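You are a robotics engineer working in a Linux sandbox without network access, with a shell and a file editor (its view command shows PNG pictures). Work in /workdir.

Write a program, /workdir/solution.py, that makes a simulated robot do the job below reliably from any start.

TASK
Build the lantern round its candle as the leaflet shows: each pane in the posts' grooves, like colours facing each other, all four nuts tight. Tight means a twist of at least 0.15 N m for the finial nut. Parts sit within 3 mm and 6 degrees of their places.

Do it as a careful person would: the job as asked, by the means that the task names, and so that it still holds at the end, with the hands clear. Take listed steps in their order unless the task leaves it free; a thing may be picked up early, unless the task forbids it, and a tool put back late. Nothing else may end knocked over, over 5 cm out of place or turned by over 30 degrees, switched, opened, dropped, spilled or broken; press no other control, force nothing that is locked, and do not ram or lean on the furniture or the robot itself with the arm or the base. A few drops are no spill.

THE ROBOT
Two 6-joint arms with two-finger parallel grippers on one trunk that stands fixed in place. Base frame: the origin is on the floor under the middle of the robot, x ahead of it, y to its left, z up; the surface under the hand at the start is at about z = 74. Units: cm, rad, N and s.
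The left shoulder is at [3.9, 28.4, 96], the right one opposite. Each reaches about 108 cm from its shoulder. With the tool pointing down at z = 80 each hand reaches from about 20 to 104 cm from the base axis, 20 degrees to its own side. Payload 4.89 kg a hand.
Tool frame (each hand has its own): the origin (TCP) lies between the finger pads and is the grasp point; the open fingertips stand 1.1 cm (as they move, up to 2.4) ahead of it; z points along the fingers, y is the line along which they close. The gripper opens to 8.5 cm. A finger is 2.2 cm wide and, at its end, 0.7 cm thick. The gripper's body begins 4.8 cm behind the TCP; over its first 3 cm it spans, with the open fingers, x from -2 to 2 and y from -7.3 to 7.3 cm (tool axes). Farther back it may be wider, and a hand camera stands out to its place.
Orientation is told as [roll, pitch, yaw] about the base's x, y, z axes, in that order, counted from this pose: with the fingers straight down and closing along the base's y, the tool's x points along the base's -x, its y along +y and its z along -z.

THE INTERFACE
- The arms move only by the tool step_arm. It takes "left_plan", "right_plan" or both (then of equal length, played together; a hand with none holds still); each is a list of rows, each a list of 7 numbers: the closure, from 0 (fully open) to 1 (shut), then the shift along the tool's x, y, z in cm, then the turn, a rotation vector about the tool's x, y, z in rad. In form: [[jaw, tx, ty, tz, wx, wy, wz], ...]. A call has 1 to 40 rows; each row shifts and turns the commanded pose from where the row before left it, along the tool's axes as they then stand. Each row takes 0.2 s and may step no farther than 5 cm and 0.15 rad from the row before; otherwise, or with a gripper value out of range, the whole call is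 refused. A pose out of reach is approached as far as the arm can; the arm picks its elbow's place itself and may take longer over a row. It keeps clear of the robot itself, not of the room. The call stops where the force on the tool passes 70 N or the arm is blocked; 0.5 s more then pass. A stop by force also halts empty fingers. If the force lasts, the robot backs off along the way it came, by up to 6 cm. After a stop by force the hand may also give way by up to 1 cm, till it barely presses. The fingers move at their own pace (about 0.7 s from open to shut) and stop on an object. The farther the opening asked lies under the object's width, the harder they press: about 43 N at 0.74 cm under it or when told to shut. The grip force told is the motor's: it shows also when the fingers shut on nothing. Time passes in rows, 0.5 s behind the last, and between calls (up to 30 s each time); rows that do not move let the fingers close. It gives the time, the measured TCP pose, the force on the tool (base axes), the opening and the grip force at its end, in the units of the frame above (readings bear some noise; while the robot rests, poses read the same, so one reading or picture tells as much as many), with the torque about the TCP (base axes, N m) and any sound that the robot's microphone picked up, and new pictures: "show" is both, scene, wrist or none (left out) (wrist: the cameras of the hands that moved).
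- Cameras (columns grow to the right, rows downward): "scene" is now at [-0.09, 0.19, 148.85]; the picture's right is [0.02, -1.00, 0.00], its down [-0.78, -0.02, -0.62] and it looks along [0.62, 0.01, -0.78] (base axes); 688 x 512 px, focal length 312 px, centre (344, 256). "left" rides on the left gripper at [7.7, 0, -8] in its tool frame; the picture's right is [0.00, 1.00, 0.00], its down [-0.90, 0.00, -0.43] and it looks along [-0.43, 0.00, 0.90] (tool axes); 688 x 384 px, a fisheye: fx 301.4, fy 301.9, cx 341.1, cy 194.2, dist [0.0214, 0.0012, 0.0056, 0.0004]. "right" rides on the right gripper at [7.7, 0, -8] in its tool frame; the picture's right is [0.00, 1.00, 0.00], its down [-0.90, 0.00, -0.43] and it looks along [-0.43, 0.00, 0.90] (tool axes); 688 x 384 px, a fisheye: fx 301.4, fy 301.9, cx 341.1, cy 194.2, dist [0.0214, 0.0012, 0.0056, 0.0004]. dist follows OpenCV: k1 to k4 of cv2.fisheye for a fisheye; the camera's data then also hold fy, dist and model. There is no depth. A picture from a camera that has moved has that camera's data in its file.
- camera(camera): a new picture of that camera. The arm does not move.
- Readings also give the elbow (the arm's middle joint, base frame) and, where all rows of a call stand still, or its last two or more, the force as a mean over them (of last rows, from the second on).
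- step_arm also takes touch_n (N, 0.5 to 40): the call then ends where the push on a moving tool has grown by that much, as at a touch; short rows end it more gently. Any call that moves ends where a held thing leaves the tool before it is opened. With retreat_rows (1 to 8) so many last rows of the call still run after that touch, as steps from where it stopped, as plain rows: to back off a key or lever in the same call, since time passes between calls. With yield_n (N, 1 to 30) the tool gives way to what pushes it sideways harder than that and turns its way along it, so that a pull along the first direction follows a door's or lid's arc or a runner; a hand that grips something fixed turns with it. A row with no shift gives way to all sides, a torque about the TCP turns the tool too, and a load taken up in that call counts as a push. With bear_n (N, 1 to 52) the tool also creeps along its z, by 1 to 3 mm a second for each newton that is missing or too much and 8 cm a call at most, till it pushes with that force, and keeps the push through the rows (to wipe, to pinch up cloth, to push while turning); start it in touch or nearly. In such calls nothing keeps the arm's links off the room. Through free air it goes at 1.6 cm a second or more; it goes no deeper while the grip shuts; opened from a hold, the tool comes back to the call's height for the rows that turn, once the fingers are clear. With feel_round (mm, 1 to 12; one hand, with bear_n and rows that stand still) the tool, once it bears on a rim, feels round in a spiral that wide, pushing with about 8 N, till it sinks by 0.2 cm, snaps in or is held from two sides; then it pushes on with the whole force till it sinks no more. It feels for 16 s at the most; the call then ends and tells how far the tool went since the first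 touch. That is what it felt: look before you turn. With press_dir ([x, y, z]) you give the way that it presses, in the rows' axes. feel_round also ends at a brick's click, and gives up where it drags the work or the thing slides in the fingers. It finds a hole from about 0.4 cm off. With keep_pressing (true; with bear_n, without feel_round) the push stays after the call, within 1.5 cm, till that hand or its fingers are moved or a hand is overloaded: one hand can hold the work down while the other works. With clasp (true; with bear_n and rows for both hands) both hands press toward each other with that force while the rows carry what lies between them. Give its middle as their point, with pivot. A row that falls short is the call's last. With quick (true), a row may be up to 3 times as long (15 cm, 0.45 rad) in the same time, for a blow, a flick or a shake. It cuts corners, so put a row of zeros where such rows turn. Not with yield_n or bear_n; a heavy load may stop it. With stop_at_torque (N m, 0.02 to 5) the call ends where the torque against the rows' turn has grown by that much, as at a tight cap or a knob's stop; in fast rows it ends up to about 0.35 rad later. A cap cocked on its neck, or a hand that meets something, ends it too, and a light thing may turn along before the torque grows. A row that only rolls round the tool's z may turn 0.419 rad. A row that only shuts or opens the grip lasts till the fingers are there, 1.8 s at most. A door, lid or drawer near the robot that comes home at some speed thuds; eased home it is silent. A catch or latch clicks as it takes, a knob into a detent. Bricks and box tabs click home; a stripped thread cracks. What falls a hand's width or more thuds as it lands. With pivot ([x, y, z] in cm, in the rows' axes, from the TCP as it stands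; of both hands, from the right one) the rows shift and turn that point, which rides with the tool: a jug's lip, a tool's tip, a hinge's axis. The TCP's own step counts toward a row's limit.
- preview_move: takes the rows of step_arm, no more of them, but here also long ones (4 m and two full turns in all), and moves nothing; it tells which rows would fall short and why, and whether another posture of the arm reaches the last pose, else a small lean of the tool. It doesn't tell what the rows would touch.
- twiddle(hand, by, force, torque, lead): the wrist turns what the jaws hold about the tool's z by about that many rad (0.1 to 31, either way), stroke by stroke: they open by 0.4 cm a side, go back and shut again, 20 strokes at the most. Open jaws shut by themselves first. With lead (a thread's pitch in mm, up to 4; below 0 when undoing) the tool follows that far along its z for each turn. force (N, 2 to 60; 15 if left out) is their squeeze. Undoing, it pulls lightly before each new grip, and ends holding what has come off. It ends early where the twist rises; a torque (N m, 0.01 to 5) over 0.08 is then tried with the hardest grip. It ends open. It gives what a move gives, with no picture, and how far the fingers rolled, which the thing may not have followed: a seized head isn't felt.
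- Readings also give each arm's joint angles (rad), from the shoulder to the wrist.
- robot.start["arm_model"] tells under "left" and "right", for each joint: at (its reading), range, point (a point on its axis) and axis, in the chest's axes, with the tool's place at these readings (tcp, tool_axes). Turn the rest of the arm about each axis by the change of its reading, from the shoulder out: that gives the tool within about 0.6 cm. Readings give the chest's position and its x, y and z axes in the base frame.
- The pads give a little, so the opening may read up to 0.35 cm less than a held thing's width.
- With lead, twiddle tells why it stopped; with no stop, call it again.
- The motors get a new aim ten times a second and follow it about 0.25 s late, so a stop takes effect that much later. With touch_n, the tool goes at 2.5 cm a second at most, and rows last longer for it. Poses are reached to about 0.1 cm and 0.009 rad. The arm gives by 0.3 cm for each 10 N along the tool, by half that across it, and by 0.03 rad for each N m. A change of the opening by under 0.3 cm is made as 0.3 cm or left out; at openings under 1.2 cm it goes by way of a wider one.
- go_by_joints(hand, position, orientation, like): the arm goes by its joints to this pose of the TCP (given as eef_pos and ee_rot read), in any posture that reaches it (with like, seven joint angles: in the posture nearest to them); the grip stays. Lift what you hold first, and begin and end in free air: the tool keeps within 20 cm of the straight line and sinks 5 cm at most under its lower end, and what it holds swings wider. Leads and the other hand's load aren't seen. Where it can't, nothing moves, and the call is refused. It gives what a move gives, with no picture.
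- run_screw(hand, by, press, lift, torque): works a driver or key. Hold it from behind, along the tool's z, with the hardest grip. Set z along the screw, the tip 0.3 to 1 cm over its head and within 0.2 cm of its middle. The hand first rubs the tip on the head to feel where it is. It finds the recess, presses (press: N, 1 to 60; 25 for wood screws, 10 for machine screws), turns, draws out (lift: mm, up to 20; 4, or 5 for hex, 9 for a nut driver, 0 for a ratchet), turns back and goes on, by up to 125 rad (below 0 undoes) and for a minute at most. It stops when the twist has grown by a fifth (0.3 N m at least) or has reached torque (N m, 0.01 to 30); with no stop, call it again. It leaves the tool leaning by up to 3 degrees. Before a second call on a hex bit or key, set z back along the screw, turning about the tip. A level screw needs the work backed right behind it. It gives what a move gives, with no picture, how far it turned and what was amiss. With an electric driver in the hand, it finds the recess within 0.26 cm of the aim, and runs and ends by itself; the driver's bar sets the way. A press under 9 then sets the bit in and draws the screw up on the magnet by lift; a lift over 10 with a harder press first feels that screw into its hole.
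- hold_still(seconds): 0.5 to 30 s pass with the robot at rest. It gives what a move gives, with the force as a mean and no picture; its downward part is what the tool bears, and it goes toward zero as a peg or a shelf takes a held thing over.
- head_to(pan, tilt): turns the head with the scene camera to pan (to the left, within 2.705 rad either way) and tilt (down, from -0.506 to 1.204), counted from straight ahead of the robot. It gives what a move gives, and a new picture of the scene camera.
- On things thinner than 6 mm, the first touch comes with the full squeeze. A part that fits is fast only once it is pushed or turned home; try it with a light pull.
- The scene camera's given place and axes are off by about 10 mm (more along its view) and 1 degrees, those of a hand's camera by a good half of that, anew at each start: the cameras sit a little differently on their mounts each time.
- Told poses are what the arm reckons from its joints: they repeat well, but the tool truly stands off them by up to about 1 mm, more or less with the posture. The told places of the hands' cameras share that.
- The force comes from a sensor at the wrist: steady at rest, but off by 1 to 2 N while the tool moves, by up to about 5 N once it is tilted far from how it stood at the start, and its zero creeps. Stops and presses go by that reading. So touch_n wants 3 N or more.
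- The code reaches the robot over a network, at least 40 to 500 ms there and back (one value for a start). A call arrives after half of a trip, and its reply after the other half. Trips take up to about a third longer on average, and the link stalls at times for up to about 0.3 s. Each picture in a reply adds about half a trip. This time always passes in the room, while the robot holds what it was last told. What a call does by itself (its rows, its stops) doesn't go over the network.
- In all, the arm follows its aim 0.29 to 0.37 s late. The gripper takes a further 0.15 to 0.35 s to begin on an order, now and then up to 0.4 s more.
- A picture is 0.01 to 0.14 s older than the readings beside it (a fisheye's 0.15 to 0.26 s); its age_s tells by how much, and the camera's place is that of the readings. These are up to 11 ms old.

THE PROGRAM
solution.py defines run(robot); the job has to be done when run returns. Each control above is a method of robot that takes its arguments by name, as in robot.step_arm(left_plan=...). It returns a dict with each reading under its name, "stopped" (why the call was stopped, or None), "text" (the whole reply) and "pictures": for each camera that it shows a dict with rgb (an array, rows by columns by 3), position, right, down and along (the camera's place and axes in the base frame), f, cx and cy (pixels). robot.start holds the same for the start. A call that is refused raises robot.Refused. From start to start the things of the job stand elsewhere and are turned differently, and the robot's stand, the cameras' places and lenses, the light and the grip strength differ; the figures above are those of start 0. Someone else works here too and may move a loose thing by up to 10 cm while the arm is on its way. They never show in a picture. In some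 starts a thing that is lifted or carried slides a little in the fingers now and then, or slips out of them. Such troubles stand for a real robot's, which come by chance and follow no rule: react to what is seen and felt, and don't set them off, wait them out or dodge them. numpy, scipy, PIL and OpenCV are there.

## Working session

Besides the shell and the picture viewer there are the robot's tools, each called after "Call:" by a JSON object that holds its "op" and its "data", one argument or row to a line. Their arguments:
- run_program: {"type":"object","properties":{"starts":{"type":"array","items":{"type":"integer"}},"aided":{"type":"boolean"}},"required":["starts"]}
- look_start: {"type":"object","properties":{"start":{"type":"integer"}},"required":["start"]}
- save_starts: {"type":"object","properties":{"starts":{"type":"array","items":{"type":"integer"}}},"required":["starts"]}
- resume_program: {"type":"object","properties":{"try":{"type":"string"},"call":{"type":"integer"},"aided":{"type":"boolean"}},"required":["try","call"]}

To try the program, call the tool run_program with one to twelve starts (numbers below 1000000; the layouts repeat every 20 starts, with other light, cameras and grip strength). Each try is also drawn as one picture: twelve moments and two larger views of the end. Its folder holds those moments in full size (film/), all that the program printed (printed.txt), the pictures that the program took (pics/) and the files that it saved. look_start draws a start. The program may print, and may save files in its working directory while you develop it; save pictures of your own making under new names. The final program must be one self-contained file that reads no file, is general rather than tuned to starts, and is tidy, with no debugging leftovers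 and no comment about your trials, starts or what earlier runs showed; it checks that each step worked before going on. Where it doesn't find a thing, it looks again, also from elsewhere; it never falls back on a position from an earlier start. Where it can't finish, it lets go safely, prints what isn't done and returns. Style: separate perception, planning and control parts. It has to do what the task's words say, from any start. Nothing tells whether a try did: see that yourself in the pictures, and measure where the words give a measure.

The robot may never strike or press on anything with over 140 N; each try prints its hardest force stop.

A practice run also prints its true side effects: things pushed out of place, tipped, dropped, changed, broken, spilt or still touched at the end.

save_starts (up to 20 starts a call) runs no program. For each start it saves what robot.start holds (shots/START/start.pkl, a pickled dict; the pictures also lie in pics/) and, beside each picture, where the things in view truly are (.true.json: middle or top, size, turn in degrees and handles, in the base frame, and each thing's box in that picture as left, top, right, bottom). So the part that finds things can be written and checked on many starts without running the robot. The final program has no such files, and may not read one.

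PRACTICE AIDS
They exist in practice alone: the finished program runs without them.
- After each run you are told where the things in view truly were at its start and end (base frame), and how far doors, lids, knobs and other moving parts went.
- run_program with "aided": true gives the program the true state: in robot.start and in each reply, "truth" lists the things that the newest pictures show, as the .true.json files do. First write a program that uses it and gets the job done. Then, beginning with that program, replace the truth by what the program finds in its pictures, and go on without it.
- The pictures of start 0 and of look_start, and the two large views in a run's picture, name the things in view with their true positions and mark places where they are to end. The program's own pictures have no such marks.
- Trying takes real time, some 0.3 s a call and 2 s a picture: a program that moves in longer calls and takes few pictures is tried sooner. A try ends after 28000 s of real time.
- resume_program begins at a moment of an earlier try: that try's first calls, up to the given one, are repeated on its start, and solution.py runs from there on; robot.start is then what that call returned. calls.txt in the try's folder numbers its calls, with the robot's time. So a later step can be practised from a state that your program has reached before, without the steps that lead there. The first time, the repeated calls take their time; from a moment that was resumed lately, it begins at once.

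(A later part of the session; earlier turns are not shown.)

View /workdir/v/a.png

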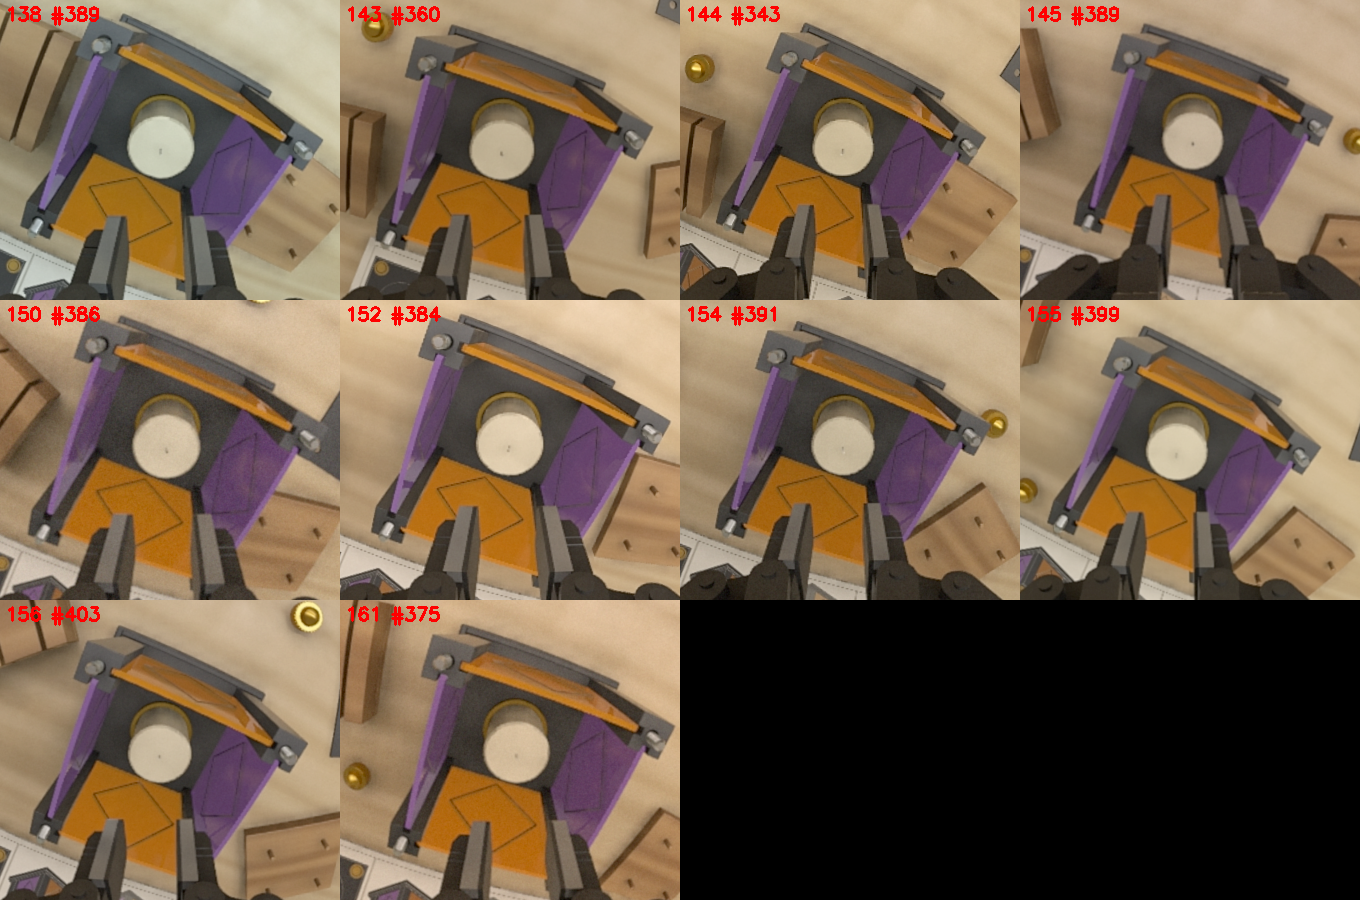

